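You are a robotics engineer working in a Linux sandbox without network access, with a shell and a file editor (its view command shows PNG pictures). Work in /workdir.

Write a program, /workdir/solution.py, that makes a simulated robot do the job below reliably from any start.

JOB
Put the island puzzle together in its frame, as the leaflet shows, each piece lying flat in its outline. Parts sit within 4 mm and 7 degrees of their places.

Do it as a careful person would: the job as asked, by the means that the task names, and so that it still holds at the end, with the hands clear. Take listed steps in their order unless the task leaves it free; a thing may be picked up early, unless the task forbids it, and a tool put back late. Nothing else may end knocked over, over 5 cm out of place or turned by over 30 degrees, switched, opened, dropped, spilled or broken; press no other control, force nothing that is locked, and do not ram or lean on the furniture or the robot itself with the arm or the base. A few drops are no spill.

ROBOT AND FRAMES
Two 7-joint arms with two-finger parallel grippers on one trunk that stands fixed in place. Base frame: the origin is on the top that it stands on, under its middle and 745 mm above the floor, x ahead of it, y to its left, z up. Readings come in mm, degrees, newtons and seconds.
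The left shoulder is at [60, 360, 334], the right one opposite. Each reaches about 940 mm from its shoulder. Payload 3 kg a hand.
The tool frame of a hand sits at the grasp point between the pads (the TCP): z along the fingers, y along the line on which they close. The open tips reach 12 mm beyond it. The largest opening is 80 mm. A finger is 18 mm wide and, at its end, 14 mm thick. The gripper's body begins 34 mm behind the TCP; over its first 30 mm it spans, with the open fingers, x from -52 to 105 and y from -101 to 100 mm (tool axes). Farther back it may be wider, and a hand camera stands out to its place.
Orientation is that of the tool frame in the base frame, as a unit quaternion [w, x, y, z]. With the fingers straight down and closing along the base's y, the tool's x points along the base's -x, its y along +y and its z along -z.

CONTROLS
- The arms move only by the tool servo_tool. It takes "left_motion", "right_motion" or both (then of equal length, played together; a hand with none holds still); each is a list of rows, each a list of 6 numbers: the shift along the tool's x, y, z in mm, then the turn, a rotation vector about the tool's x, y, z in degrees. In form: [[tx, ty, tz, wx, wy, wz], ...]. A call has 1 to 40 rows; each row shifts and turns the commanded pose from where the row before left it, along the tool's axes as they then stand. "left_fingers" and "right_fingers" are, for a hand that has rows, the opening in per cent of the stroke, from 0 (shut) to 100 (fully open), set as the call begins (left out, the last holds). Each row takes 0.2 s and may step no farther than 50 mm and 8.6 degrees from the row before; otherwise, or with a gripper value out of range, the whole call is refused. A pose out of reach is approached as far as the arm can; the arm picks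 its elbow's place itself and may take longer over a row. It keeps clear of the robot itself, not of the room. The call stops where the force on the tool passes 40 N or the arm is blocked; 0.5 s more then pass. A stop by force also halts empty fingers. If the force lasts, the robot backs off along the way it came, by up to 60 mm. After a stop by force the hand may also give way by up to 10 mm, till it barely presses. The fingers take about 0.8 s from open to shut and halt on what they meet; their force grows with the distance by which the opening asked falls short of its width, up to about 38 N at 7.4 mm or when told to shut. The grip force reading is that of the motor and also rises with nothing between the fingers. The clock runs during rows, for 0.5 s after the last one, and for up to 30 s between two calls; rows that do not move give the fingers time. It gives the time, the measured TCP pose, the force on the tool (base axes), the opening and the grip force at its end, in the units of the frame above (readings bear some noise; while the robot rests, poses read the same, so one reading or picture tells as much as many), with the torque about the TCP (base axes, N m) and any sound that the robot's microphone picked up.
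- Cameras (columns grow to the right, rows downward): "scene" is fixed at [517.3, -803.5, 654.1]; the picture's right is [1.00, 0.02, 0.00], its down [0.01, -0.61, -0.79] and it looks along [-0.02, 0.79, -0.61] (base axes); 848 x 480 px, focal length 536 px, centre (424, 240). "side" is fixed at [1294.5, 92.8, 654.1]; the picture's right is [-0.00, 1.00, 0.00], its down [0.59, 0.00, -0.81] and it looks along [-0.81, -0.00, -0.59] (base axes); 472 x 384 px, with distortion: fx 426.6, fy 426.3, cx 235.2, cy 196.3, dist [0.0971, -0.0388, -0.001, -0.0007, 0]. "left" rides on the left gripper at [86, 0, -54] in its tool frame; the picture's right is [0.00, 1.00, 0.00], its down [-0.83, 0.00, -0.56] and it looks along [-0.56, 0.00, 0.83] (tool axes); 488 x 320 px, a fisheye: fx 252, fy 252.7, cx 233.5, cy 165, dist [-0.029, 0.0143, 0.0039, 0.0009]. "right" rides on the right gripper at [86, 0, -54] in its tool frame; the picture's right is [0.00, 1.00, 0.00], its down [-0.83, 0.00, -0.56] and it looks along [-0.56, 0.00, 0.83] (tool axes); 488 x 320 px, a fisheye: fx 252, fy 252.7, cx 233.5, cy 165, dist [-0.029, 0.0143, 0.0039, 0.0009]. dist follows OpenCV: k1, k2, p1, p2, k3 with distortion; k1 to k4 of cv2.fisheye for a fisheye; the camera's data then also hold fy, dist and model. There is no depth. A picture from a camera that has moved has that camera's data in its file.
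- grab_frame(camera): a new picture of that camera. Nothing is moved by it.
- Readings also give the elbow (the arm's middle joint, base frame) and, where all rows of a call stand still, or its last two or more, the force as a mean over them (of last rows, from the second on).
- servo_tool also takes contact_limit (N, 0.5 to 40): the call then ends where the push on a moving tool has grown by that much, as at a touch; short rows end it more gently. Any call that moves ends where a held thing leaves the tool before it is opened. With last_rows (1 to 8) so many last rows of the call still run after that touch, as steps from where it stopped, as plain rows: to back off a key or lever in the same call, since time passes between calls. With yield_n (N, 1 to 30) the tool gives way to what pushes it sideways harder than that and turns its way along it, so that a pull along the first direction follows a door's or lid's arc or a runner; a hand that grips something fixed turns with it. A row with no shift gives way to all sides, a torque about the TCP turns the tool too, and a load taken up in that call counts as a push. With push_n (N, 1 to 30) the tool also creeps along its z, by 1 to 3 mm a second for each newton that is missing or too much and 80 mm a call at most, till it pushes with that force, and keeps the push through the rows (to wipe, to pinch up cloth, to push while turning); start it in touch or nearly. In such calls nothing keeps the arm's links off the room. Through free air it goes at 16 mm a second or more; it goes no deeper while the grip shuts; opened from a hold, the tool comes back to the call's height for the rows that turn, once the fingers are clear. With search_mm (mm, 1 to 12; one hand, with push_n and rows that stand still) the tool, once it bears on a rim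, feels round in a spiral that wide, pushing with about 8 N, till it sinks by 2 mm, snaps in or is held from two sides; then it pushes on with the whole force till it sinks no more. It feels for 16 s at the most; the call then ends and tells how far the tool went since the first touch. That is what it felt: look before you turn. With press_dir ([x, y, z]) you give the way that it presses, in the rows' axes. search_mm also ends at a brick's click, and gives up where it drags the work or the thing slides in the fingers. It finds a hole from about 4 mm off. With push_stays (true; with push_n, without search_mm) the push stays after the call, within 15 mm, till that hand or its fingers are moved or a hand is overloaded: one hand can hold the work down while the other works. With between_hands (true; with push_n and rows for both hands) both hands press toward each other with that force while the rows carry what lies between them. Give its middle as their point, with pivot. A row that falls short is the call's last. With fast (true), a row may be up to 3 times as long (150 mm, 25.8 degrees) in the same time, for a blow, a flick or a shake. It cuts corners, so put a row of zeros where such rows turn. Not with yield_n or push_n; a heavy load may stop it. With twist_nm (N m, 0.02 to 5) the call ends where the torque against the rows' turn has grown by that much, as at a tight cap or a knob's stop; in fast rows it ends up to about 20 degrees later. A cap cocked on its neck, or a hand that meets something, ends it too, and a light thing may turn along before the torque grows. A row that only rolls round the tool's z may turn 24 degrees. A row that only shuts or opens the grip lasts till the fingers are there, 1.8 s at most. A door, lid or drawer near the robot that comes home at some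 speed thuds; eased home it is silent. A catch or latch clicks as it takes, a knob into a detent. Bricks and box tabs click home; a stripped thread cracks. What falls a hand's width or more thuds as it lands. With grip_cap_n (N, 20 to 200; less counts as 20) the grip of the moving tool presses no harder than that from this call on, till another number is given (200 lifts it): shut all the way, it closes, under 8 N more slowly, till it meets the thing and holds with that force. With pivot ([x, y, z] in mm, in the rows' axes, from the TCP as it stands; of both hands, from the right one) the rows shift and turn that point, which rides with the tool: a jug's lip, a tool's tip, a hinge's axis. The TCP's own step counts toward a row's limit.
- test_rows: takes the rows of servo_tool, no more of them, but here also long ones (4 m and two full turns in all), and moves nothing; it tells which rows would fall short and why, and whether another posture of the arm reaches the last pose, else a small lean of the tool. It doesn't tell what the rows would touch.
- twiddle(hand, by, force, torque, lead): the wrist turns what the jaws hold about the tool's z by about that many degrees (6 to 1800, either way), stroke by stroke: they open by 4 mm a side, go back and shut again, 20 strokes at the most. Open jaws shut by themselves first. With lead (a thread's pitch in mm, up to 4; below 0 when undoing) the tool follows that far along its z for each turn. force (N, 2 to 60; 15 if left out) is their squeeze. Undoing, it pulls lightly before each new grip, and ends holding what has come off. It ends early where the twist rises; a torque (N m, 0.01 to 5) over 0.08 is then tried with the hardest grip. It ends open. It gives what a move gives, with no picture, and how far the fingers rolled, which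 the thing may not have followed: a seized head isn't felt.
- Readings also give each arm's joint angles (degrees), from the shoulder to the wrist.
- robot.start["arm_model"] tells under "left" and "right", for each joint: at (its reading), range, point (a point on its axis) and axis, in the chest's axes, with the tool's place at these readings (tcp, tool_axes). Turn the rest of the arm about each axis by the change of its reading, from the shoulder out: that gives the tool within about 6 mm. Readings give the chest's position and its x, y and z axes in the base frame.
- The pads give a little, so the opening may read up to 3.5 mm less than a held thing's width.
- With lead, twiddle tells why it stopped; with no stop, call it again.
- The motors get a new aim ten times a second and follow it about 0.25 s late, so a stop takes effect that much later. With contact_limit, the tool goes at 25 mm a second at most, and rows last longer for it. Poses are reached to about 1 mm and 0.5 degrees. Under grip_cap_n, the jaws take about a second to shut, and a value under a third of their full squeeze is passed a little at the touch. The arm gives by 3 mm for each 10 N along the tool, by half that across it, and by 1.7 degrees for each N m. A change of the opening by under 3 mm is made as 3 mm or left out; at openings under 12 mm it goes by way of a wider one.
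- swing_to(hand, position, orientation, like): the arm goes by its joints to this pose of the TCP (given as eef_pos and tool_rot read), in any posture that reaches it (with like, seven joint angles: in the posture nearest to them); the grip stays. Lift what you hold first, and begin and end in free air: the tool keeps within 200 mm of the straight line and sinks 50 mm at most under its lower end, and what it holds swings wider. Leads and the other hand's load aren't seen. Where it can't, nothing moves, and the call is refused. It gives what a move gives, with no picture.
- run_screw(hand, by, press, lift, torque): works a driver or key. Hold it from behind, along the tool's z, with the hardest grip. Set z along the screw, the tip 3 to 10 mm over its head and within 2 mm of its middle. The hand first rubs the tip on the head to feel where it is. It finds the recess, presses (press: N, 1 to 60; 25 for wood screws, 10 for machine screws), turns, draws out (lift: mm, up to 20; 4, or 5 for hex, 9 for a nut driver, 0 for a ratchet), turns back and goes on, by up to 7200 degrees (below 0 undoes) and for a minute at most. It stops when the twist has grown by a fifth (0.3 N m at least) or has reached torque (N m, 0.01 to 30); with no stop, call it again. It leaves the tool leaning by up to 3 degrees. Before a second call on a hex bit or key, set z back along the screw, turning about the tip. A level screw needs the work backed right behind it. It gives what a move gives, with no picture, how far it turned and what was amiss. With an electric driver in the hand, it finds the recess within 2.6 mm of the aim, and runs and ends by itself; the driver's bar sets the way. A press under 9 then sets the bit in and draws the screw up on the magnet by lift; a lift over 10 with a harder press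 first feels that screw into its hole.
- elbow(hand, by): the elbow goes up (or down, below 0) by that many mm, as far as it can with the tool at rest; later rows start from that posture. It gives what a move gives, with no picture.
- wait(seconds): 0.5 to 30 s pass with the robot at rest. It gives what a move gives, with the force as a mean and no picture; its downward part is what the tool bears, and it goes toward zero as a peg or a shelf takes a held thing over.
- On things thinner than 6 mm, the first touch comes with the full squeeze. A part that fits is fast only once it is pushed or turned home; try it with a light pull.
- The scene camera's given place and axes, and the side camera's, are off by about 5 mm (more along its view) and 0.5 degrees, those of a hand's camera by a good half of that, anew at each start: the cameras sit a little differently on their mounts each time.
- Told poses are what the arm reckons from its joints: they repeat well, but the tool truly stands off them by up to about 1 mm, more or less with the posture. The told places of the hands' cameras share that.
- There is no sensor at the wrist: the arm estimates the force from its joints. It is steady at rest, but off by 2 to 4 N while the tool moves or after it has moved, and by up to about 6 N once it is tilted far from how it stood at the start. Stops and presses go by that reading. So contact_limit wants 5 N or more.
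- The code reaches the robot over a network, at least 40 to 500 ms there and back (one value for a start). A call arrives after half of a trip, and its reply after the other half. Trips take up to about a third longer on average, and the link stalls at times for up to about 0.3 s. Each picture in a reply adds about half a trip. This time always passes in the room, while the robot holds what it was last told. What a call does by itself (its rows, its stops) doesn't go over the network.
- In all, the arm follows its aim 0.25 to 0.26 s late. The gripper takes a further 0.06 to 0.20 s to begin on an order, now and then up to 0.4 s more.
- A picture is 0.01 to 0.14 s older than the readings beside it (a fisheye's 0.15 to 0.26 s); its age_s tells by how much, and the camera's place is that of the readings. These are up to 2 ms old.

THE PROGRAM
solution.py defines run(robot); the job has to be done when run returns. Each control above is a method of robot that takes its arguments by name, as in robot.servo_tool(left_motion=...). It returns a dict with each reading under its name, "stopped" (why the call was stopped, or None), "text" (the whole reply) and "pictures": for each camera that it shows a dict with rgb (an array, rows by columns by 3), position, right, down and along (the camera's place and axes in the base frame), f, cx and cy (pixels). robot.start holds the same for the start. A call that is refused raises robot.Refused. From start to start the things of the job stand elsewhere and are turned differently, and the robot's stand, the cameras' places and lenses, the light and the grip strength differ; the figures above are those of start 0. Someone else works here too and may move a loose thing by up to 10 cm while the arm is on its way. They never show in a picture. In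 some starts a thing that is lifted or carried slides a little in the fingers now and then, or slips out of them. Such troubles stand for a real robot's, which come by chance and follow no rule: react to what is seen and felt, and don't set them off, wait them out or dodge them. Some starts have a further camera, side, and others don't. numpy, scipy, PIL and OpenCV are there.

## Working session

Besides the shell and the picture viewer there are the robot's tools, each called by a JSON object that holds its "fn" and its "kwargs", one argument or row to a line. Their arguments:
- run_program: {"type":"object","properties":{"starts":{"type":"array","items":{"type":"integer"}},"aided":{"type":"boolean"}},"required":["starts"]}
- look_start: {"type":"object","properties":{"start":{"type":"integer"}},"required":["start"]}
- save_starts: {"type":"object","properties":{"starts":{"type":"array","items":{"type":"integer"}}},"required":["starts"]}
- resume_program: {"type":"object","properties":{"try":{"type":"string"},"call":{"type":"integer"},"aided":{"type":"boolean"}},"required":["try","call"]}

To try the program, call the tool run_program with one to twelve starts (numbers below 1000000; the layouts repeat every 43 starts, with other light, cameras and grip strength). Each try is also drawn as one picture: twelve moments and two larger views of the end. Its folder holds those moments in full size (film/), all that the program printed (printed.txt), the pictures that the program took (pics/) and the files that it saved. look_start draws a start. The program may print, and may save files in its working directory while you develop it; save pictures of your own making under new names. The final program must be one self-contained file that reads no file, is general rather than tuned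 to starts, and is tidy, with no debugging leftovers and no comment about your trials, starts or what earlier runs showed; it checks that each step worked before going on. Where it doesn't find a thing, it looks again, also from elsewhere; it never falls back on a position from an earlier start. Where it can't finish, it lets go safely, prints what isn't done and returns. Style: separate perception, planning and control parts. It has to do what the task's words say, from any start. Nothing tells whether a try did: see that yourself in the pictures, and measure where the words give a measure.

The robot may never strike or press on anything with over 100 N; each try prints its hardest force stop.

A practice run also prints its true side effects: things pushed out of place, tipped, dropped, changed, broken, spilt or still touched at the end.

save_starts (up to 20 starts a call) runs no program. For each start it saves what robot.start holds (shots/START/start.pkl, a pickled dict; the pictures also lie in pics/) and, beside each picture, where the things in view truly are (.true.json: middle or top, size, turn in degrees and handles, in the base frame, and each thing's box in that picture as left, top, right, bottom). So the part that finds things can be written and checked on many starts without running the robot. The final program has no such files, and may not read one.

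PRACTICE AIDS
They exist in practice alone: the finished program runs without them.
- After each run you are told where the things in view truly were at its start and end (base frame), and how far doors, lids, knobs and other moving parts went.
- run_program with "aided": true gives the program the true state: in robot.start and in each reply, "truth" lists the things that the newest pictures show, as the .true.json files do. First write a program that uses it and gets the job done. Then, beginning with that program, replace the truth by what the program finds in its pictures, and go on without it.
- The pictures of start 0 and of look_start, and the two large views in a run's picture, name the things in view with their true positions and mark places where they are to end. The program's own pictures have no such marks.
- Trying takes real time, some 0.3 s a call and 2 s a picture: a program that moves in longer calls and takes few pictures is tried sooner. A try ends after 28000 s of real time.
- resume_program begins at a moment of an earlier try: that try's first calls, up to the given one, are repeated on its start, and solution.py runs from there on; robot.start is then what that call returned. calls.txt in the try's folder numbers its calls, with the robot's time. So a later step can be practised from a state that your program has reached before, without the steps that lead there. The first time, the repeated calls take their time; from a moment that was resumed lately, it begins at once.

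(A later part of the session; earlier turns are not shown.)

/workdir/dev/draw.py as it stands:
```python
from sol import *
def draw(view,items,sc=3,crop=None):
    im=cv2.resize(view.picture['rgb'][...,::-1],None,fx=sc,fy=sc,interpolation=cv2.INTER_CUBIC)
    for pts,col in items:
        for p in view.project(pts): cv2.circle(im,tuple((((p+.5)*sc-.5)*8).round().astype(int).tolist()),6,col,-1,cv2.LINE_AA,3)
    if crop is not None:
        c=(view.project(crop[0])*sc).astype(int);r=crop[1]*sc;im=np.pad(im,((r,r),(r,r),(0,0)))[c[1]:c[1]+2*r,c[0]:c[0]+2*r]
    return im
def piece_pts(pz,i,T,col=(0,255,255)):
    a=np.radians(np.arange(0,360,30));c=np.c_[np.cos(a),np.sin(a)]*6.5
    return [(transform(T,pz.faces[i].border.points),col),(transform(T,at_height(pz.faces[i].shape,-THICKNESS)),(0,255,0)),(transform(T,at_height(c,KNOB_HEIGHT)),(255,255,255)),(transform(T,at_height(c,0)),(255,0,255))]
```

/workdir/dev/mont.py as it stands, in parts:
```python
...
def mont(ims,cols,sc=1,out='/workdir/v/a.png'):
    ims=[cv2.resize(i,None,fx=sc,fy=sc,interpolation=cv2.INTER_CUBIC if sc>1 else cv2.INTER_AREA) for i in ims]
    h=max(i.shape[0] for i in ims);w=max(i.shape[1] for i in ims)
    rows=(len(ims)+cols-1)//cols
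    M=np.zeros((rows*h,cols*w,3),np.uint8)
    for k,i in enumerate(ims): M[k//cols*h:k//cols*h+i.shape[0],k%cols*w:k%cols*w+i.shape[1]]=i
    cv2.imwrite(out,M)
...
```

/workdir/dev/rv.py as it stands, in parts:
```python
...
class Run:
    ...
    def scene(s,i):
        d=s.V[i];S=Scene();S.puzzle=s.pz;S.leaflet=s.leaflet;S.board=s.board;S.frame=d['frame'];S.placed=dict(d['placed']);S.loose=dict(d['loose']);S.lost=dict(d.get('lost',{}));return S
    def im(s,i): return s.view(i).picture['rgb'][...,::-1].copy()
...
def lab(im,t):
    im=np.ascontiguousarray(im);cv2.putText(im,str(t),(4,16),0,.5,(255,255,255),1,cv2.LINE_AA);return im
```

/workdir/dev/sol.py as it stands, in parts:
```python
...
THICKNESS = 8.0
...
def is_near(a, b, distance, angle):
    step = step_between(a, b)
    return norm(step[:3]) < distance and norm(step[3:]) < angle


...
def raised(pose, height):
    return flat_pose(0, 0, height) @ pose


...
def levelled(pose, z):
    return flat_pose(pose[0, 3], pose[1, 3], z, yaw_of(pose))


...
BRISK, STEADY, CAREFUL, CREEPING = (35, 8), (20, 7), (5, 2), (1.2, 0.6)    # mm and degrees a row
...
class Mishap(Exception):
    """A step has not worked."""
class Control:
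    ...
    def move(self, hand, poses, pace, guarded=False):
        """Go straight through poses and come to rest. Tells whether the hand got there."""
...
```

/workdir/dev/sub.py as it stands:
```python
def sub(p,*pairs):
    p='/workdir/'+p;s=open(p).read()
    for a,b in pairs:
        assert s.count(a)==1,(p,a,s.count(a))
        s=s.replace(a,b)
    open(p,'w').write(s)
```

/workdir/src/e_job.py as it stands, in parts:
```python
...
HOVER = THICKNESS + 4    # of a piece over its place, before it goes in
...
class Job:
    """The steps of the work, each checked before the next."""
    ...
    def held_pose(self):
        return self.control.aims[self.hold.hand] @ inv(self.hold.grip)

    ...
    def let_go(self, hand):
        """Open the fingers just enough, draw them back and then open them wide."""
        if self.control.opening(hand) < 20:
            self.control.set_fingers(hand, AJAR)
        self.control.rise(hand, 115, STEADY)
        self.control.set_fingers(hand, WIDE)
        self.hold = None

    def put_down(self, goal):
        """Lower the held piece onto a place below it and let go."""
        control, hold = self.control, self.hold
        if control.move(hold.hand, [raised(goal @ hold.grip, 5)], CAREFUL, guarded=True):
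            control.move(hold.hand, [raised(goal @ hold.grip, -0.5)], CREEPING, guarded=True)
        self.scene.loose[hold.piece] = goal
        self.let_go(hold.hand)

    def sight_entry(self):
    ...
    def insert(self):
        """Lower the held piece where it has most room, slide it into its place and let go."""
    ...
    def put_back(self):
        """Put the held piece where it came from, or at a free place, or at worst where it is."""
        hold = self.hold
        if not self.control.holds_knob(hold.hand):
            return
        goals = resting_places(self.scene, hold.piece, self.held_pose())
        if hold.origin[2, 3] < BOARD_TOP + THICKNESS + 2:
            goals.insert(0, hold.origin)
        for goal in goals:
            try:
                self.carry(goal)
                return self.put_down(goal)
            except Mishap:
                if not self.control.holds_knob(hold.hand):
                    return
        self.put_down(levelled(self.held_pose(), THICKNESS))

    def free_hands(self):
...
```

```bash
cd /workdir && sed -n 195,520p src/b_perception.py
```

```text
    strength = (response - is_line * abs(before - after) / 2) / before

    low, peak, high = response[:, :-2], response[:, 1:-1], response[:, 2:]
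    steps, strength = steps[6:-6], strength[:, 1:-1]
    merit = (peak > low) * (peak >= high) * (strength > 0.055) * np.minimum(strength, 0.2)
    best = np.arange(len(points)), (merit * np.exp(-(steps / reach) ** 2)).argmax(1)
    bend = np.minimum(low[best] - 2 * peak[best] + high[best], -1e-6)
    offsets = steps[best[1]] + 0.25 * (low[best] - high[best]) / bend
    return pixels, across, np.where(merit[best] > 0, offsets, np.nan), abs(scale)


def fit_edges(view, edges, guess, doubt, reaches=(8, 5, 3, 2, 2), cover=None):
    """Fit a thing's pose to its edges.

    Doubt is how far off each of guess's six numbers may be. Cover is the shape and
    the pose of a piece in front of the thing.
    """
    step, stiffness = np.zeros(6), np.diag(1 / np.asarray(doubt, float) ** 2)
    uncovered = ~view.hidden_by(*cover, transform(guess, edges.points)) if cover else True
    for reach in reaches:
        pose = guess @ motion(step)
        visible = edges.only(view.sees(transform(pose, edges.points)) & uncovered)
        if len(visible.points) < 12:
            return Fit(guess)
        pixels, across, offsets, _ = trace(view, visible, pose, reach)
        nudged = view.project(np.stack([transform(guess @ motion(step + nudge), visible.points)
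                                        for nudge in np.eye(6) * 0.01]))
        found = ~np.isnan(offsets)
        slopes, offsets = (((nudged - pixels) * across).sum(-1).T / 0.01)[found], offsets[found]
        change = np.zeros(6)
        for spread in np.geomspace(reach / 2, reach / 5, 5):
            weights = 2 / (1 + ((offsets - slopes @ change) / (1.5 * spread)) ** 2) ** 2
            change = np.linalg.solve(slopes.T * weights @ slopes + stiffness,
                                     slopes.T * weights @ offsets - stiffness @ step)
        step += change
    support = np.exp(-((offsets - slopes @ change) / 0.8) ** 2).sum() / len(found)
    return Fit(guess @ motion(step), support, len(found) / len(edges.points))


# ---- The frame, the leaflet and the board --------------------------------------------

def blueness(view):
    return np.clip(((view.colour[..., 2] - view.colour[..., 0]) / view.light + 0.05) / 0.2, 0, 1)


def redness(view):
    red, green, blue = np.moveaxis(view.colour, -1, 0)
    return np.clip(np.minimum(red - 2 * green + blue, red - green) / view.light / 0.2 - 1, 0, 1)


def yellowness(view):
    least = np.minimum(view.colour[..., 0], view.colour[..., 1])
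    return np.clip((least - view.colour[..., 2]) / view.light / 0.15, 0, 1)


def vividness(view):
    return np.clip((view.colour[..., 1:].max(2) - view.colour[..., 0]) / view.light / 0.2, 0, 1)


def whiteness(view):
    least, most = view.colour.min(2), view.colour.max(2)
    return np.clip((least / (most + 1) - 0.6) / 0.15, 0, 1) * np.clip((least - 50) / 40, 0, 1)


def find_frame(views, earlier=None):
    """Roughly where there is a blue ring of the frame's size, or None.

    It has to lie near an earlier pose, or else to surround a yellowish floor.
    """
    pitch = 4.0
    region = (TABLE_MIDDLE, TABLE_HALF) if earlier is None else (earlier[:2, 3], (340, 340))
    table = at_height(grid(*region, pitch), FLOOR_TOP + RIM_HEIGHT / 2)
    blue, yellow = merged(views, table, blueness), merged(views, table, yellowness)
    patch = grid((0, 0), (202, 202), pitch)
    best_score, best = 0.7 if earlier is None else 0.4, None
    for yaw in np.arange(-90.0, 90.0, 3.0) + (45 if earlier is None else yaw_of(earlier)):
        out = outside_by(rectangle(FRAME_INNER), patch @ turn_z(yaw)[:2, :2])
        ring, floor, beyond = (out > 0) & (out < 18), (out > -20) & (out < 0), abs(out - 28) < 8
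        score = cv2.filter2D(blue, -1, ring / ring.sum() - beyond / beyond.sum())
        if earlier is None:
            score += cv2.filter2D(yellow, -1, floor / floor.sum() - ring / ring.sum())
        if score.max() > best_score:
            x, y, _ = table.reshape(-1, 3)[score.argmax()]
            best_score, best = score.max(), flat_pose(x, y, FLOOR_TOP, yaw)
    return best


def find_leaflet(views, frame):
    """Where a white sheet of the leaflet's size stands facing the frame, or None."""
    share = np.linspace(0.04, 0.96, 10)[:, None]
    right, up = np.array([1.0, 0, 0]), unit(LEAFLET_SLOPE)
    foot, side = (2 * share - 1) * LEAFLET_HALF_WIDTH * right, share * LEAFLET_SLOPE
    rim = np.concatenate([foot, foot + LEAFLET_SLOPE, side - LEAFLET_HALF_WIDTH * right,
                          side + LEAFLET_HALF_WIDTH * right])
    outward = np.repeat([-up, up, -right, right], len(share), 0)
    images = [whiteness(view) for view in views]

    def best_of(places, yaw, band):
        probes = np.stack([rim - band * outward, rim + band * outward]) @ turn_z(yaw).T
        probes = probes[:, None] + at_height(places, 0.0)[:, None]
        total, count = 0.0, 0.5 * len(rim)
        for view, image in zip(views, images):
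            seen, (inner, outer) = view.sees(probes).all(0), view.sample(image, probes)
            total, count = total + (seen * inner * (1.2 - outer)).sum(1), count + seen.sum(1)
        score = total / count
        return score.max(), tuple(places[score.argmax()]), yaw

    behind = grid((0, 260), (240, 150), 14.0).reshape(-1, 2)
    score, place, yaw = max(best_of(frame[:2, 3] + behind @ turn_z(yaw)[:2, :2].T, yaw, 14.0)
                            for yaw in np.arange(0.0, 360.0, 5.0))
    places = grid(place, (24, 24), 4.0).reshape(-1, 2)
    _, place, yaw = max(best_of(places, yaw + turn, 8.0) for turn in np.arange(-6.0, 6.1, 1.5))
    return flat_pose(*place, 0.0, yaw) if score > 0.45 else None


def behind_leaflet(view, leaflet, points):
    """Which points the leaflet hides, with a margin."""
    up = unit(LEAFLET_SLOPE)
    sheet = leaflet @ make_pose(np.c_[[1, 0, 0], up, np.cross([1, 0, 0], up)],
                                LEAFLET_SLOPE / 2 - [0, 20, 0])
    outline = rectangle(np.array([LEAFLET_HALF_WIDTH, norm(LEAFLET_SLOPE) / 2]) + 15)
    beyond = transform(inv(sheet), points)[..., 2] * view.eye_in(sheet)[2] < 0
    return beyond & view.hidden_by(outline, sheet, points)


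def find_board(views, frame):
    """The outline of the red board round the frame, as far as it is seen."""
    table = at_height(grid(TABLE_MIDDLE, TABLE_HALF, 4.0), BOARD_TOP)
    red = ndimage.binary_opening(merged(views, table, redness) > 0.6, iterations=2)
    under = outside_by(rectangle(FRAME_OUTER), transform(inv(frame), table)) < 15
    parts, _ = ndimage.label(red | under)
    board = table[parts == parts[under].max()][:, :2].astype(np.float32)
    return cv2.convexHull(board, clockwise=False)[:, 0].astype(float)


def balanced(view, frame):
    """The view with such gains that the frame's empty floor has its proper colour."""
    floor = transform(frame, at_height(grid((0, 0), FRAME_INNER - 20, 8.0), 0.0))
    seen = view.sees(floor) & (view.sample(yellowness(view), floor) > 0.7)
    if seen.mean() < 0.3:
        return view
    colours = view.sample(view.colour, floor)[seen]
    gains = view.gains * FLOOR_COLOUR / np.median(colours / colours[:, 1:2], 0)
    return View(view.picture, inv(view.told) @ view.pose, gains / gains[1], view.tool, view.opening)


def rim_edges(view, frame):
    """The rim's outer edges, but for those whose wall faces the camera and blurs them."""
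    rim = Edges.around(rectangle(FRAME_OUTER), RIM_HEIGHT)
    return rim.only(((rim.points - view.eye_in(frame)) * rim.normals).sum(1) > 5)


def fit_rim(view, guess):
    return fit_edges(view, rim_edges(view, guess), guess, (10, 10, 6, 1, 1, 5), (14, 8, 4, 2))


def calibrate(sightings, guess):
    """A hand camera's mounting error and the frame's pose, from (view, frame pose) pairs.

    Also gives how far the views then still disagree.
    """
    corners = at_height(rectangle(FRAME_INNER), 0.0)
    seen = [transform(inv(view.pose) @ frame, corners) for view, frame in sightings]

    def errors(x):
        true = transform(flat_pose(x[6], x[7], FLOOR_TOP, x[8]), corners)
        return np.ravel([transform(view.told @ motion(x[:6]), points) - true
                         for (view, _), points in zip(sightings, seen)])

    doubt = np.array([4, 4, 4, 0.5, 0.5, 0.5])
    x = least_squares(lambda x: np.r_[errors(x), x[:6] / doubt],
                      np.r_[np.zeros(6), guess[:2, 3], yaw_of(guess)], loss="soft_l1").x
    return motion(x[:6]), flat_pose(x[6], x[7], FLOOR_TOP, x[8]), errors(x).std()


# ---- The outlines --------------------------------------------------------------------

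class Puzzle:
    """The outlines on the frame's floor and the shapes of the pieces that go in them.

    Areas are numbered from 0, the four walls from -1 down. Corners maps each three
    areas that meet to the place where they do.
    """

    def __init__(self, corners):
        self.corners = corners
        self.borders = {tuple(sorted(set(a) & set(b))): (a, b) for a, b in combinations(corners, 2)
                        if len(set(a) & set(b)) == 2}
        self.pieces = range(max(map(max, corners)) + 1)
        self.middles, self.faces = [], []
        for piece in self.pieces:
            outline = np.array([place for areas, place in corners.items() if piece in areas])
            spokes = outline - outline.mean(0)
            outline = outline[np.argsort(np.arctan2(spokes[:, 1], spokes[:, 0]))]
            self.middles.append(centroid(outline))
            self.faces.append(Face(inset(outline - self.middles[-1], PLAY)))

    def ends(self, border):
        return np.array([self.corners[corner] for corner in self.borders[border]])

    def line(self, border):
        return Edges.along(*self.ends(border), 0.0, is_line=True)

    def sides(self, piece):
        """For each side of a piece: the area beyond it, its outward normal, the gap and its ends."""
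        for border in self.borders:
            if piece in border:
                a, b = ends = self.ends(border)
                normal, other = unit((b - a)[::-1] * [1, -1]), sum(border) - piece
                normal *= np.sign(normal @ (a - self.middles[piece]))
                yield other, normal, PLAY if other < 0 else 2 * PLAY, ends

    def seat(self, piece, offset=(0.0, 0.0, 0.0)):
        """A piece's pose in the frame when it lies off its place by offset (x, y, yaw)."""
        return flat_pose(*(self.middles[piece] + offset[:2]), THICKNESS, offset[2])

    def offset(self, piece, pose):
        return np.r_[pose[:2, 3] - self.middles[piece], yaw_of(pose)]


def floor_areas(view, frame, pitch):
    """A map of the areas between the floor's lines with the walls round it, or None."""
    floor = transform(frame, at_height(grid((0, 0), FRAME_INNER, pitch), 0.0))
    light = np.log(view.sample(view.light, floor))
    disc = cv2.getStructuringElement(cv2.MORPH_ELLIPSE, (int(7 / pitch) | 1,) * 2)
    darkness = cv2.morphologyEx(light, cv2.MORPH_BLACKHAT, disc)
    margin = int(6 / pitch)
    ground, ink = np.percentile(darkness[margin:-margin, margin:-margin], (50, 98.5))
    lines = without_specks(darkness > ground + 0.4 * (ink - ground), 25 / pitch ** 2)
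    free = ndimage.distance_transform_edt(np.pad(~lines, 1))[1:-1, 1:-1]
    cores, count = ndimage.label(without_specks(free * pitch > 4, 300 / pitch ** 2))
    if count < 2 or not view.sees(floor).all():
        return None
    nearest = ndimage.distance_transform_edt(cores == 0, return_indices=True)[1]
    areas = np.pad(cores[tuple(nearest)] - 1, 1)
    areas[:, 0], areas[:, -1], areas[0], areas[-1] = -1, -2, -3, -4
    for area in range(count):
        cells = np.argwhere(areas == area).astype(np.int32)
        is_convex = len(cells) > 0.97 * cv2.contourArea(cv2.convexHull(cells))
        if not is_convex or norm(cells - cells.mean(0), axis=1).max() * pitch > PIECE_RADIUS:
            return None
    return areas


def refine_outlines(puzzle, sightings):
    """Move the corners to where the lines run in (view, frame pose) pairs."""
    column = {corner: 2 * i for i, corner in enumerate(puzzle.corners)}
    places = np.ravel(list(puzzle.corners.values()))
    rows, values = [np.eye(len(places)) * 0.2], [np.zeros(len(places))]
    for border, (a, b) in puzzle.borders.items():
        if min(border) < 0:
            continue
        line, ends = puzzle.line(border), puzzle.ends(border)
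        share = norm(line.points[:, :2] - ends[0], axis=1, keepdims=True) / norm(ends[1] - ends[0])
        slopes = np.zeros((len(share), len(places)))
        slopes[:, column[a]:column[a] + 2] = line.normals[:, :2] * (1 - share)
        slopes[:, column[b]:column[b] + 2] = line.normals[:, :2] * share
        for view, frame in sightings:
            _, _, offsets, scale = trace(view, line, frame, 3)
            found = ~np.isnan(offsets) & view.sees(transform(frame, line.points))
            rows.append((slopes * scale[:, None])[found])
            values.append(offsets[found])
    rows, values = np.concatenate(rows), np.concatenate(values)
    free = abs(places) < np.tile(FRAME_INNER, len(column)) - 0.01
    weights = np.ones(len(values))
    for _ in range(4):
        change = np.linalg.lstsq(rows[:, free] * weights[:, None], values * weights, rcond=None)[0]
        weights = 1 / np.hypot(1, (rows[:, free] @ change - values) / 0.3)
    places[free] += change
    return Puzzle(dict(zip(puzzle.corners, places.reshape(-1, 2))))


def read_outlines(view, frame):
    """The puzzle as a view of the whole empty frame shows it, or None."""
    pitch = 0.5
    areas = floor_areas(view, frame, pitch)
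    if areas is None:
        return None
    blocks = np.sort([areas[:-1, :-1], areas[1:, :-1], areas[:-1, 1:], areas[1:, 1:]], 0)
    corners = {}
    for i, j in np.argwhere((np.diff(blocks, axis=0) > 0).sum(0) >= 2):
        corners[tuple(np.unique(blocks[:, i, j]).tolist())] = np.array([i, j]) * pitch - FRAME_INNER
    if len(corners) != 2 * (areas.max() + 1) + 2:    # Euler's count where three areas meet at each
        return None
    puzzle = Puzzle(corners)
    for _ in range(2):
        puzzle = refine_outlines(puzzle, [(view, frame)])
    return puzzle


# ---- The pieces ----------------------------------------------------------------------

def behind_knob(eye, points):
    """Which points on a piece's top its knob hides from eye, all in the piece's axes."""
    top = -eye * [1, 1, 0] * KNOB_HEIGHT / (eye[2] - KNOB_HEIGHT)
    return distance_to_segment(points, np.zeros(3), top) < KNOB_RADIUS + 3


class Face:
    """A piece's top: its shape and, once it has been seen from close by, its print."""

    PATCH = (72.0, 72.0), 1.5    # half size and pitch of the maps in which its shape is sought
    YAWS = np.arange(0.0, 360.0, 5.0)

    def __init__(self, shape):
        self.shape = shape
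        self.border = Edges.around(inset(shape, PRINT_MARGIN))
        self.marks = self.border.only([])    # edges within the print
        self.dots = self.tints = None        # points on the print and the knob, and their colours

    @property
    def is_learnt(self):
        return self.dots is not None

    @cached_property
    def spectra(self):
        patch, stencils = grid((0, 0), *self.PATCH) - self.PATCH[1] / 2, []
        for yaw in self.YAWS:
            out = outside_by(self.shape, patch @ turn_z(yaw)[:2, :2])
            stencil = -np.tanh(out / 1.5) * np.exp(-(out / np.where(out < 0, 12, 7)) ** 2)
            stencils.append(fft.ifftshift(stencil / abs(stencil).sum()).astype(np.float32))
        return np.conj(fft.rfft2(np.array(stencils)))

    def learn(self, view, pose):
        """Take the print's colours and edges from a view of the piece at a known pose."""
        def visible(pitch):
```

```bash
cd /workdir && cat dev/build.sh dev/log.py dev/rv.py dev/mont.py dev/sub.py dev/chaos_tail.py
```

```text
cd /workdir; cat src/[a-e]_*.py > dev/sol.py; cp dev/sol.py solution.py; [ -n "$1" ] && cat dev/$1.py >> solution.py; true


# ---- dev logging (not in the final file)
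import pickle as _pk, time as _time, traceback as _tb
np.set_printoptions(suppress=True, precision=2, linewidth=200)
_LOG = []; _VIEWS = []; _J = [None]; _EV = []
def _log(*a):
    j = _J[0]; _LOG.append(f"[{j.control.readings['time_s'] if j else 0:7.1f} v{len(_VIEWS)-1}] " + " ".join(str(x) for x in a))
def _p6(p): return np.r_[p[:3, 3], yaw_of(p), tilt_of(p)]
def _wrap(owner, name, after):
    old = owner[name] if isinstance(owner, dict) else getattr(owner, name)
    def new(*a, **k):
        try: r = old(*a, **k)
        except Mishap as m:
            if not hasattr(m, 'seen'): _log('MISHAP in', name, m)
            m.seen = 1; raise
        after(r, *a, **k); return r
    if isinstance(owner, dict): owner[name] = new
    else: setattr(owner, name, new)
def _view(r, j, cam):
    pic = dict(r.picture); pic['rgb'] = cv2.imencode('.png', pic['rgb'])[1]; S = j.scene
    _VIEWS.append(dict(cam=cam, picture=pic, corr=j.cameras[cam].correction, gains=r.gains, tool=r.tool, opening=r.opening, frame=S.frame, placed=dict(S.placed), loose=dict(S.loose), lost=dict(S.lost)))
    if j.hold: _VIEWS[-1]['held'] = (j.hold.piece, j.hold.grip, 'held' in _VIEWS[-2])
_wrap(Job, 'view', _view)
def _mv(r, c, h, poses, pace, guarded=False):
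    R = c.readings; _log('  move', h, poses[-1][:3, 3], 'err', (c.pose(h) - poses[-1])[:3, 3], round(norm(step_between(c.pose(h), poses[-1])[3:]), 2), 'F', R[h + '_ft_force'], R[h + '_wrist_torque'], R[h + '_opening'], 'g' * guarded, '' if r else 'SHORT', R['stopped'] or '')
_wrap(Control, 'move', _mv)
_wrap(Control, 'swing', lambda r, c, h, route, pose: _log('  swing', h, len(route), pose[:3, 3], c.posture(h), 'dq', abs(c.posture(h) - route[-1]).max().round(1)))
_wrap(Control, 'set_fingers', lambda r, c, h, o: o == 0 and _log('  fingers', h, o, c.opening(h), c.readings[h + '_gripper_force'], c.readings[h + '_ft_force']))
def _sv(r, c, *a, **k):
    for l in c.readings['text'].split('\n'):
        if 'sound' in l.lower() or 'heard' in l.lower(): _log('SOUND', l)
_wrap(Control, 'servo', _sv)
_wrap(Job, 'go_to', lambda r, j, s: _log('goto', r.hand, 'cost', round(r.cost, 1), 'of', len(s), 'lean', round(np.degrees(np.arcsin(r.pose[2, 0]))), '' if r.goal is None else ('STAGE', r.goal[:3, 3])))
_wrap(Scene, 'note_pieces', lambda r, S, v: _log('known', len(S.poses())))
def _rec(r, S, v, spot):
    q, fit = max(r, key=lambda f: f[1].support)
    rival = max([o.support for n, o in r if n != q or not is_near(o.pose, fit.pose, 20, 25)], default=0)
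    if fit.seen > .9: _log('  rec', q, _p6(fit.pose).round(), round(fit.support, 2), round(rival, 2))
_wrap(Scene, 'recognise', _rec)
_wrap(Face, 'seek', lambda r, f, v, s, k: _log('SEEK', s, _p6(r.pose), round(r.support, 2), round(float(f.likeness(v, r.pose)), 2)))
_wrap(Job, 'approach', lambda r, j, p: _log('approached', p, _p6(j.scene.loose[p])))
_wrap(Job, 'find_workplace', lambda r, j: _log('frame', _p6(j.scene.frame), 'leaflet', transform(j.scene.leaflet, [0, 96, 0]), yaw_of(j.scene.leaflet)))
for _n in ('move_on', 'prepare', 'find_frame_again', 'inspect', 'park'): _wrap(Job, _n, lambda *a, **k: None)
_G = globals()
_wrap(_G, 'calibrate', lambda r, s, g: _log('calib', step_between(np.eye(4), r[0]), _p6(r[1]), round(r[2], 2)))
_wrap(Scene, 'fit_frame', lambda r, S, v, g, *a, **k: _log('  framefit', step_between(g, r.pose), round(r.support, 2), round(r.seen, 2)))
def _fh(r, f, v, g, m):
    d = step_between(g, r.pose); _log('  held', 'SLID' if not m and norm(d) > .1 or m and norm(d[:3]) > 1.5 else '', d, 'intool', step_between(v.tool @ motion([0, 0, 0, 0, 180, 0]), r.pose)[:3], round(r.support, 2), round(r.seen, 2))
_wrap(Face, 'fit_held', _fh)
_LAST = [None]
_wrap(_G, 'fit_edges', lambda r, *a, **k: _LAST.__setitem__(0, r))
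_wrap(Scene, 'seen_offset', lambda r, S, v, f, p, d, c=None: d > 1 and _log('  seat', p, r, 'want', _J[0].packing[p][:2], round(_LAST[0].support, 2), round(_LAST[0].seen, 2)))
_ERR = {}
_wrap(Scene, 'seat_error', lambda r, S, p, s: (_ERR.__setitem__(p, r), _log('error', p, r)))
_wrap(Job, 'sight_entry', lambda r, j: _log('entry', j.hold.piece, *best_entry(j.scene.puzzle, j.hold.piece, j.scene.placed)))
_wrap(Job, '__init__', lambda r, j, robot: _J.__setitem__(0, j))
_run = run
def run(robot):
    t = _time.time()
    try: _run(robot)
    except Exception: print(_tb.format_exc()[-1500:])
    j = _J[0]; S = j.scene
    open('log.txt', 'w').write("\n".join(_LOG) + "\n")
    faces = S.puzzle and [(f.marks.points, f.marks.normals, f.dots, f.tints) for f in S.puzzle.faces]
    _pk.dump(dict(views=_VIEWS, corners=S.puzzle and S.puzzle.corners, leaflet=S.leaflet, board=S.board, faces=faces), open('views.pkl', 'wb'))
    E = [e for e in _ERR.values() if e is not None]
    print('robot s', j.control.readings['time_s'], 'real s', round(_time.time() - t), 'views', len(_VIEWS), *[f'{k} {sum(k in l for l in _LOG)}' for k in ('SHORT', 'MISHAP', 'SLID', 'SEEK', 'STAGE')], 'worst', E and abs(np.array(E)).max(0))
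from draw import *
from mont import mont
import pickle,glob,time
np.set_printoptions(suppress=True,precision=2,linewidth=190)
class Run:
    def __init__(s,n,st='*'):
        s.dir=glob.glob(f'/workdir/runs/{n:03d}_start{st}')[0];D=pickle.load(open(s.dir+'/views.pkl','rb'));s.V=D['views'];s.pz=D['corners'] and Puzzle(D['corners']);s.leaflet=D['leaflet'];s.board=D['board']
        for f,x in zip(s.pz.faces if s.pz else [],D.get('faces') or []): f.marks=Edges(x[0],x[1],np.zeros(len(x[0]),bool));f.dots,f.tints=x[2:]
        if n==8:
            for h in HANDS:
                I=[i for i,d in enumerate(s.V) if d['cam']==h];T=[s.view(i).told for i in I]
                M=motion(np.mean([step_between(s.V[i]['tool'],t) for i,t in zip(I,T)],0))
                for i,t in zip(I,T): s.V[i]['tool']=t@inv(M)
    def view(s,i):
        d=s.V[i];p=dict(d['picture']);p['rgb']=cv2.imdecode(p['rgb'],1);return View(p,d['corr'],d['gains'],d['tool'],d['opening'])
    def scene(s,i):
        d=s.V[i];S=Scene();S.puzzle=s.pz;S.leaflet=s.leaflet;S.board=s.board;S.frame=d['frame'];S.placed=dict(d['placed']);S.loose=dict(d['loose']);S.lost=dict(d.get('lost',{}));return S
    def im(s,i): return s.view(i).picture['rgb'][...,::-1].copy()
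def g3(a): return cv2.cvtColor(np.clip(a,0,255).astype(np.uint8),cv2.COLOR_GRAY2BGR)
def lab(im,t):
    im=np.ascontiguousarray(im);cv2.putText(im,str(t),(4,16),0,.5,(255,255,255),1,cv2.LINE_AA);return im
import sys,cv2,numpy as np
def mont(ims,cols,sc=1,out='/workdir/v/a.png'):
    ims=[cv2.resize(i,None,fx=sc,fy=sc,interpolation=cv2.INTER_CUBIC if sc>1 else cv2.INTER_AREA) for i in ims]
    h=max(i.shape[0] for i in ims);w=max(i.shape[1] for i in ims)
    rows=(len(ims)+cols-1)//cols
    M=np.zeros((rows*h,cols*w,3),np.uint8)
    for k,i in enumerate(ims): M[k//cols*h:k//cols*h+i.shape[0],k%cols*w:k%cols*w+i.shape[1]]=i
    cv2.imwrite(out,M)
if __name__=='__main__':
    mont([cv2.imread(f) for f in sys.argv[3:]],int(sys.argv[1]),float(sys.argv[2]))
def sub(p,*pairs):
    p='/workdir/'+p;s=open(p).read()
    for a,b in pairs:
        assert s.count(a)==1,(p,a,s.count(a))
        s=s.replace(a,b)
    open(p,'w').write(s)

# ---- dev only: test of the recovery code by self-made faults
_RNG = [None]; _DONE = set()
def _rng(j):
    if _RNG[0] is None: _RNG[0] = np.random.default_rng(int(j.control.robot.start['pictures']['scene']['rgb'].sum()) % 100000)
    return _RNG[0]
_carry = Job.carry
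def _chaos_carry(j, goal):
    h = j.hold; r = _rng(j)
    if ('d', h.piece) not in _DONE:
        _DONE.add(('d', h.piece)); u = r.random()
        if u < CHAOS[0] and len(j.scene.placed) >= 2:
            way = j.planner(h.piece).carry(h.hand, h.grip, j.held_pose(), goal)
            if way is not None:
                steps = steps_along([j.control.aims[h.hand], *way], 10, 7)
                k = max(len(steps) - int(r.integers(0, 16)), 1)
                j.control.move(h.hand, list(steps[:k][::-2][::-1]), STEADY)
                j.control.set_fingers(h.hand, 30); j.control.set_fingers(h.hand, 0)
                _log('CHAOS drop', h.piece, _p6(j.held_pose()), 'in frame', (inv(j.scene.frame) @ j.held_pose())[:2, 3])
                raise Mishap('test drop')
        elif u < CHAOS[0] + CHAOS[1] and u >= CHAOS[0]:
            d = flat_pose(*r.uniform(-50, 50, 2), 0, r.uniform(-15, 15)); old = j.scene.frame; j.scene.frame = old @ d
            _log('CHAOS frame', _p6(d)); goal = j.scene.frame @ inv(old) @ goal
    return _carry(j, goal)
Job.carry = _chaos_carry
_sight = Job.sight_entry; _BIAS = {}
def _chaos_sight(j):
    frame, entry = _sight(j); p = j.hold.piece; r = _rng(j)
    if p not in _BIAS:
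        _BIAS[p] = (j.attempts[p], turn_z(r.uniform(0, 360))[:, 0] * r.choice([2.0, 5.0])) if r.random() < CHAOS[2] else (-1, 0)
        if _BIAS[p][0] > 0: _log('CHAOS bias', p, _BIAS[p])
    return frame, entry + (_BIAS[p][1] if _BIAS[p][0] == j.attempts[p] else 0)
Job.sight_entry = _chaos_sight
def _pic(c, camera):
    R = c.robot.grab_frame(camera=camera); c.truth = R.get('truth'); return R['pictures'][camera]
Control.picture = _pic
_wrap(Job, 'view', lambda r, j, cam: _VIEWS[-1].__setitem__('truth', j.control.truth))
```

```bash
cd /workdir && awk '/ v15[3-9]\] | v16[0-4]\] /' runs/011_start61/log.txt | cut -c1-210 | grep -v framefit | head -70
```

```text
[ 1101.1 v153]   seat 10 [ 0.34 -0.3   0.41] want [ 0.5 -0.5] 0.66 1.0
[ 1108.3 v153]   swing left 1 [344.69 319.99 670.23] [  8.4 -35.1  -0.3 100.1  -0.1 114.9 -44.8] dq 0.4
[ 1113.6 v153]   swing right 1 [ 600.54 -318.31   89.3 ] [ 10.2  22.5  -4.3 129.7 -35.5  27.4 -73.9] dq 0.2
[ 1113.6 v153] goto right cost 3.5 of 319 lean 18 
[ 1113.6 v154]   rec 4 [ 600. -320.   18.  -83.    1.] 0.94 0.5
[ 1113.6 v154] known 11
[ 1113.6 v154] approached 4 [ 600.45 -319.69   17.08  -82.79    0.04]
[ 1118.3 v154]   move right [ 599.98 -318.53   62.27] err [ 0.32  0.23 -0.07] 0.29 F [-2.8, 0.4, 0.1] [0.03, -0.25, 0.1] 40.0   
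[ 1120.9 v154]   move right [ 599.98 -318.53   34.27] err [ 0.52 -0.47  0.13] 0.29 F [-1.3, 0.2, 1.7] [0.09, -0.03, 0.05] 40.0 g  
[ 1122.6 v154]   fingers right 0 12.5 26.2 [-1.2, 0.3, 1.7]
[ 1124.5 v154]   move right [ 599.98 -318.53   76.63] err [ 0.32 -0.57  0.37] 0.29 F [-2.5, 1.1, 0.1] [-0.01, -0.2, -0.03] 12.5   
[ 1124.5 v155]   held  [-0.31 -0.02 -0.18  0.19 -0.09 -0.01] intool [  5.09  -0.06 -16.75] 0.92 0.53
[ 1129.8 v155]   move right [ 527.44 -166.56   77.02] err [ 0.06 -0.14 -0.02] 0.35 F [-0.6, -1.2, -0.1] [0.08, -0.05, -0.12] 12.5   
[ 1133.2 v155]   fingers right 0 0.0 20.4 [0.2, 0.4, 1.3]
[ 1133.2 v155] CHAOS drop 4 [ 527.18 -166.62   59.51  171.06    0.  ] in frame [-146.86   12.68]
[ 1133.2 v155] MISHAP in move_on test drop
[ 1136.9 v155]   move right [ 527.44 -166.56  115.  ] err [0.36 0.06 0.3 ] 0.38 F [-1.7, 0.3, 1.2] [0.14, -0.17, -0.05] 27.0   
[ 1143.5 v155]   swing right 1 [591.77 -19.68 196.84] [26.8 37.3  2.5 82.3 11.2 84.3 25.6] dq 1.7
[ 1143.5 v155] goto right cost 0.5 of 425 lean 27 
[ 1148.7 v156]   swing right 1 [ 552.92 -211.94  116.84] [ 15.7  19.8  -5.2 126.5  37.   49.4  42.6] dq 0.6
[ 1148.7 v156] goto right cost 1.0 of 427 lean 27 
[ 1148.7 v157]   rec 6 [ 457. -223.   18.  114.    1.] 0.88 0.58
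[ 1148.7 v157] known 10
[ 1148.7 v157] SEEK [ 527.18 -166.62] [ 468.43 -213.41   56.17   37.85   27.75] 0.25 0.74
[ 1156.1 v157]   swing right 1 [559.49 -74.52 156.84] [ 22.9  26.3   0.9 107.8  23.2  64.6  40.3] dq 0.3
[ 1156.1 v157] goto right cost 0.5 of 421 lean 27 
[ 1156.1 v158]   rec 6 [ 456. -223.   17.  114.    1.] 0.85 0.63
[ 1156.1 v158]   rec 6 [ 509. -327.    1.   56.    9.] 0.7 0.69
[ 1156.1 v158] known 10
[ 1160.6 v158]   swing right 1 [ 742.56 -210.63  156.84] [ 6.2 44.5  0.2 78.1 26.  70.8 54.6] dq 0.6
[ 1160.6 v158] goto right cost 0.6 of 260 lean 27 
[ 1160.6 v159]   rec 6 [ 502. -314.    9.   65.    8.] 0.67 0.63
[ 1160.6 v159]   rec 2 [ 717. -173.   39.   13.   12.] 0.59 0.55
[ 1160.6 v159] known 10
[ 1165.8 v159]   swing right 1 [686.29 132.92 156.84] [31.3 54.   3.7 65.2 27.7 55.3 93.5] dq 1.7
[ 1165.8 v159] goto right cost 0.7 of 300 lean 27 
[ 1165.8 v160] known 10
[ 1171.0 v160]   swing right 1 [639.99 213.16 156.84] [ 39.4  56.9   1.9  60.5  28.4  54.  100.1] dq 0.2
[ 1171.0 v160] goto right cost 0.5 of 286 lean 27 
[ 1171.0 v161]   rec 5 [512. 270.  19. 116.   1.] 0.89 0.59
[ 1171.0 v161]   rec 5 [617. 264.  26.  44.  26.] 0.53 0.5
[ 1171.0 v161] known 10
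[ 1179.9 v161]   swing right 1 [ 344.69 -319.99  670.23] [  8.5 -35.   -0.3  99.9  -0.1 115.  -44.6] dq 0.5
[ 1183.8 v161]   swing left 1 [559.15 385.6  156.84] [ -2.1  20.7  -0.6 115.3  -0.9  70.9  -2.3] dq 0.3
[ 1183.8 v161] goto left cost 0.6 of 270 lean 27 
[ 1183.8 v162]   rec 5 [511. 271.  19. 116.   1.] 0.85 0.58
[ 1183.8 v162]   rec 8 [624. 396.  16.  15.   0.] 0.86 0.47
[ 1183.8 v162] known 10
[ 1190.0 v162]   swing left 1 [344.69 319.99 670.23] [  9.2 -35.   -0.6 100.   -0.5 114.9 -44.4] dq 1.2
[ 1193.9 v162]   swing right 1 [ 571.84 -505.99  156.84] [-10.1  25.7  -6.3 107.5   2.2  73.9  -2.7] dq 1.6
[ 1193.9 v162] goto right cost 0.7 of 245 lean 27 
[ 1193.9 v163]   rec 2 [ 492. -511.    8.   90.    2.] 0.87 0.63
[ 1193.9 v163]   rec 6 [ 509. -297.    3.   56.   11.] 0.7 0.7
[ 1193.9 v163]   rec 7 [ 682. -289.   15.    3.    2.] 0.86 0.62
[ 1193.9 v163] known 10
[ 1199.2 v163]   swing right 1 [ 589.22 -453.14  156.84] [-12.2  26.3   1.7 106.4   1.3  74.2   3.6] dq 0.5
[ 1199.2 v163] goto right cost 0.1 of 259 lean 27 
[ 1199.2 v164]   rec 2 [ 492. -511.    8.   90.    1.] 0.91 0.63
[ 1199.2 v164]   rec 6 [ 508. -304.   10.   57.   14.] 0.69 0.69
[ 1199.2 v164] known 10
[ 1204.7 v164]   swing right 1 [ 734.94 -484.91  156.84] [-18.1  48.4   3.7  70.2  16.   81.4  39.6] dq 1.0
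[ 1204.7 v164] goto right cost 0.7 of 218 lean 27 
```

```bash
cd /workdir && grep -n "^\[  9[1-4]" runs/011_start4/log.txt | cut -c1-260 | grep -v "framefit\| rec " | head -50; grep -n "^\[ 23[56]" runs/011_start61/log.txt | cut -c1-260 | grep -v "framefit\| rec " | head -20
```

```text
792:[  915.3 v144]   swing left 1 [899.23 213.13  89.75] [  12.    64.8   -3.1   61.3    0.6   27.1 -174.7] dq 3.3
793:[  915.3 v144] goto left cost 8.2 of 155 lean 27 ('STAGE', array([774.36, 152.84,  17.01]))
795:[  915.3 v145] known 11
796:[  915.3 v145] approached 10 [901.57 212.55  16.8  159.51   0.05]
797:[  919.5 v145]   move left [899.74 212.69  62.58] err [-0.34  0.21  0.12] 0.26 F [-0.3, -0.2, 2.3] [0.32, 0.02, 0.2] 40.1   
798:[  921.9 v145]   move left [899.75 212.71  34.58] err [ 0.55 -0.11  0.22] 0.26 F [0.1, 0.5, 2.5] [-0.06, 0.06, 0.19] 40.1 g  
799:[  923.7 v145]   fingers left 0 12.5 38.4 [0.1, 0.3, 2.2]
800:[  925.6 v145]   move left [899.75 212.71  77.22] err [ 0.45 -0.21 -0.42] 0.26 F [0.4, 0.2, 1.7] [0.21, -0.01, 0.12] 12.5   
801:[  925.6 v146]   held  [ 0.68  0.98 -0.06  0.1   0.2   0.  ] intool [  7.8    0.77 -16.18] 0.8 0.63
802:[  929.2 v146]   move left [774.14 153.58  77.38] err [ 0.76 -0.08 -0.08] 0.06 F [0.2, 1.1, 2.2] [0.15, 0.05, 0.0] 12.5   
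803:[  929.2 v147]   held  [-0. -0.  0. -0.  0.  0.] intool [  7.8    0.77 -16.18] 0.67 0.63
804:[  931.2 v147]   move left [774.14 153.58  39.97] err [ 0.66 -0.38 22.23] 0.17 F [0.0, 0.6, 3.2] [0.09, 0.05, 0.06] 12.5 g SHORT stopped in row 5 (left hand): the force on the tool changed by as much as was asked; the commanded pose now lies on the row's l
805:[  934.6 v147]   move left [774.8 153.2 115. ] err [ 0.1  0.1 -0.3] 0.0 F [0.0, 0.5, -0.1] [-0.02, -0.11, -0.03] 27.6   
806:[  945.0 v147]   swing left 1 [775.08 153.85  89.21] [13.2 58.  -1.2 63.7 19.2 66.8 58.2] dq 0.2
807:[  945.0 v147] goto left cost 2.8 of 197 lean 18 
809:[  945.0 v148] known 10
810:[  945.0 v148] SEEK [774.36 152.84] [778.18 150.98  33.22 164.88  29.04] 0.82 0.89
1781:[ 2353.2 v331]   fingers left 0 12.2 26.4 [-2.1, -2.1, 2.6]
1782:[ 2353.2 v331] CHAOS drop 5 [536.12  66.16  59.53  97.74   0.  ] in frame [85.46  3.62]
1783:[ 2353.2 v331] MISHAP in move_on test drop
1784:[ 2357.2 v331]   move left [512.57 269.53  77.16] err [ 0.13 -0.33  0.14] 0.15 F [-0.6, -2.6, 1.6] [0.33, -0.27, -0.27] 12.2   
1785:[ 2359.7 v331]   move left [512.57 269.53  39.79] err [-0.07 -1.03  4.71] 0.13 F [-2.1, -2.1, 3.0] [0.35, -0.43, -0.06] 12.2 g SHORT stopped in row 9 (left hand): the force on the tool changed by as much as was asked; the commanded pose now lies on the ro
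1786:[ 2363.6 v331]   move left [512.5 268.5 115. ] err [-0.1 -0.2  0.3] 0.0 F [-1.9, -1.7, 1.3] [0.14, -0.39, -0.23] 27.2   
```

```bash
cd /workdir/dev && export OMP_NUM_THREADS=1 OPENBLAS_NUM_THREADS=1 && sh build.sh log && cat > t25.py <<'E'
from rv import *
R=Run(11,61)
ims=[lab(R.im(i),i) for i in (156,157,158)]
R4=Run(11,4)
ims+=[lab(R4.im(i),i) for i in (146,147,148)]
mont(ims,3,1.2)
for t in R.V[157]['truth'] or []: print(t)
E
python3 t25.py | cut -c1-200 | head -20
```

```text
{'name': 'puzzle piece', 'centre': [480.0, -109.0, 28.0], 'size': [61.0, 61.0, 28.0], 'yaw': 90.0, 'tilt': 0, 'foot_top_z': [14.0, 42.0]}
{'name': 'puzzle piece', 'centre': [515.0, -208.0, 25.0], 'size': [69.0, 52.0, 28.0], 'yaw': 167.0, 'tilt': 130, 'foot_top_z': [-3.0, 54.0]}
{'name': 'puzzle piece', 'centre': [459.0, -223.0, 23.0], 'size': [71.0, 70.0, 28.0], 'yaw': 114.0, 'tilt': 0, 'foot_top_z': [9.0, 37.0]}
{'name': 'puzzle piece', 'centre': [478.0, 67.0, 28.0], 'size': [67.0, 58.0, 28.0], 'yaw': 90.0, 'tilt': 0, 'foot_top_z': [14.0, 42.0]}
{'name': 'puzzle piece', 'centre': [715.0, -171.0, 23.0], 'size': [61.0, 70.0, 28.0], 'yaw': 164.0, 'tilt': 0, 'foot_top_z': [9.0, 37.0]}
{'name': 'puzzle piece', 'centre': [495.0, -509.0, 14.0], 'size': [71.0, 72.0, 28.0], 'yaw': 90.0, 'tilt': 0, 'foot_top_z': [0.0, 28.0]}
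{'name': 'puzzle piece', 'centre': [511.0, 266.0, 23.0], 'size': [66.0, 74.0, 28.0], 'yaw': 116.0, 'tilt': 0, 'foot_top_z': [9.0, 37.0]}
{'name': 'puzzle piece', 'centre': [622.0, 396.0, 23.0], 'size': [56.0, 76.0, 28.0], 'yaw': 15.0, 'tilt': 0, 'foot_top_z': [9.0, 37.0]}
{'name': 'puzzle piece', 'centre': [534.0, 79.0, 28.0], 'size': [44.0, 70.0, 28.0], 'yaw': 90.0, 'tilt': 0, 'foot_top_z': [14.0, 42.0]}
{'name': 'puzzle piece', 'centre': [615.0, 272.0, 23.0], 'size': [68.0, 59.0, 28.0], 'yaw': 97.0, 'tilt': 0, 'foot_top_z': [9.0, 37.0]}
{'name': 'puzzle piece', 'centre': [510.0, -311.0, 23.0], 'size': [66.0, 71.0, 28.0], 'yaw': 162.0, 'tilt': 0, 'foot_top_z': [9.0, 37.0]}
{'name': 'puzzle piece', 'centre': [679.0, -286.0, 23.0], 'size': [69.0, 61.0, 28.0], 'yaw': 4.0, 'tilt': 0, 'foot_top_z': [9.0, 37.0]}
{'name': 'puzzle piece', 'centre': [596.0, 69.0, 28.0], 'size': [64.0, 66.0, 28.0], 'yaw': 90.0, 'tilt': 0, 'foot_top_z': [14.0, 42.0]}
{'name': 'puzzle frame', 'centre': [540.0, -19.0, 15.0], 'size': [276.0, 216.0, 12.0], 'yaw': 90.0, 'tilt': 0, 'foot_top_z': [9.0, 21.0]}
{'name': 'red work board', 'centre': [565.0, -20.0, 5.0], 'size': [850.0, 320.0, 9.0], 'yaw': 90.0, 'tilt': 0, 'foot_top_z': [0.0, 9.0]}
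{'name': 'island puzzle leaflet', 'centre': [227.0, -103.0, 133.0], 'size': [420.0, 193.0, 265.0], 'yaw': 85.0, 'tilt': 0, 'foot_top_z': [0.0, 265.0]}
```

View /workdir/v/a.png

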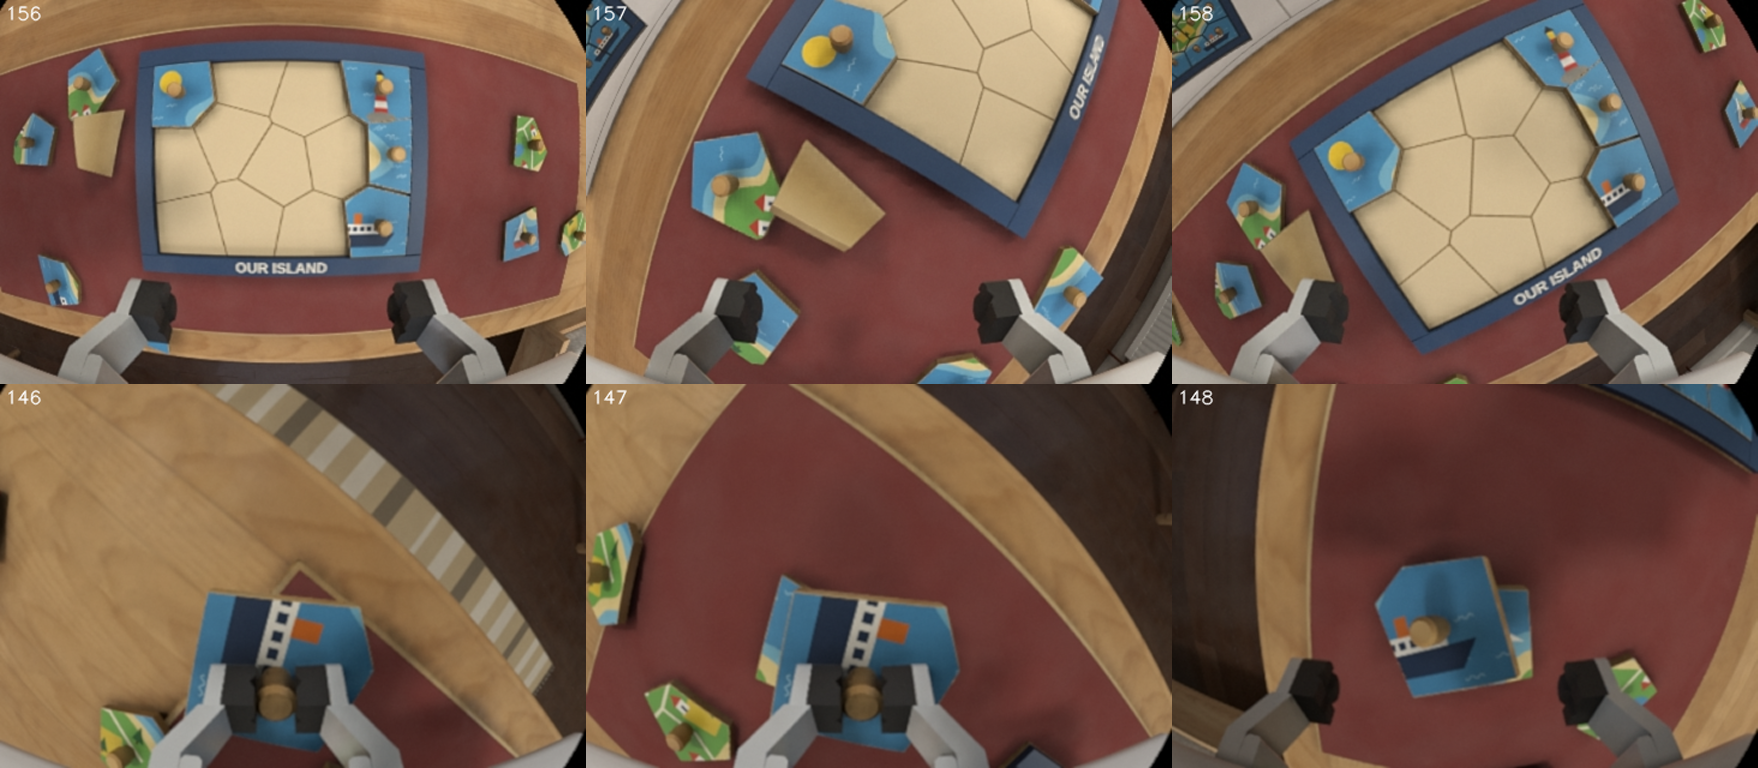

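```bash
cd /workdir/dev && export OMP_NUM_THREADS=1 OPENBLAS_NUM_THREADS=1 && python3 - <<'E'
from sub import sub
sub('src/e_job.py',
('''    def put_down(self, goal):
        """Lower the held piece onto a place below it and let go."""
        control, hold = self.control, self.hold
        if control.move(hold.hand, [raised(goal @ hold.grip, 5)], CAREFUL, guarded=True):
            control.move(hold.hand, [raised(goal @ hold.grip, -0.5)], CREEPING, guarded=True)
        self.scene.loose[hold.piece] = goal
        self.let_go(hold.hand)
''','''    def touch_down(self, goal):
        """Lower the held piece toward a pose below it until it rests on something."""
        control, hold = self.control, self.hold
        if control.move(hold.hand, [raised(goal @ hold.grip, 5)], CAREFUL, guarded=True):
            control.move(hold.hand, [raised(goal @ hold.grip, -0.5)], CREEPING, guarded=True)

    def put_down(self, goal):
        self.touch_down(goal)
        if not is_near(self.held_pose(), goal, HOVER, 25):
            raise Mishap("something lies where it was to rest")
        self.scene.loose[self.hold.piece] = goal
        self.let_go(self.hold.hand)
'''),
('''        self.put_down(levelled(self.held_pose(), THICKNESS))
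''','''        self.touch_down(levelled(self.held_pose(), THICKNESS))
'''))
s=open('log.py').read()
open('noside.py','w').write(s+'''
_init = Job.__init__
def _init2(j, robot):
    _init(j, robot); print(sorted(j.cameras), end=' ')
    if int(robot.start['pictures']['scene']['rgb'].sum()) % 2: j.cameras.pop('side', None); print('side unused', end=' ')
Job.__init__ = _init2
''')
E
sh build.sh noside; python3 -c "import sys;sys.path.insert(0,'/workdir');import solution"
```

```text
(no output)
```

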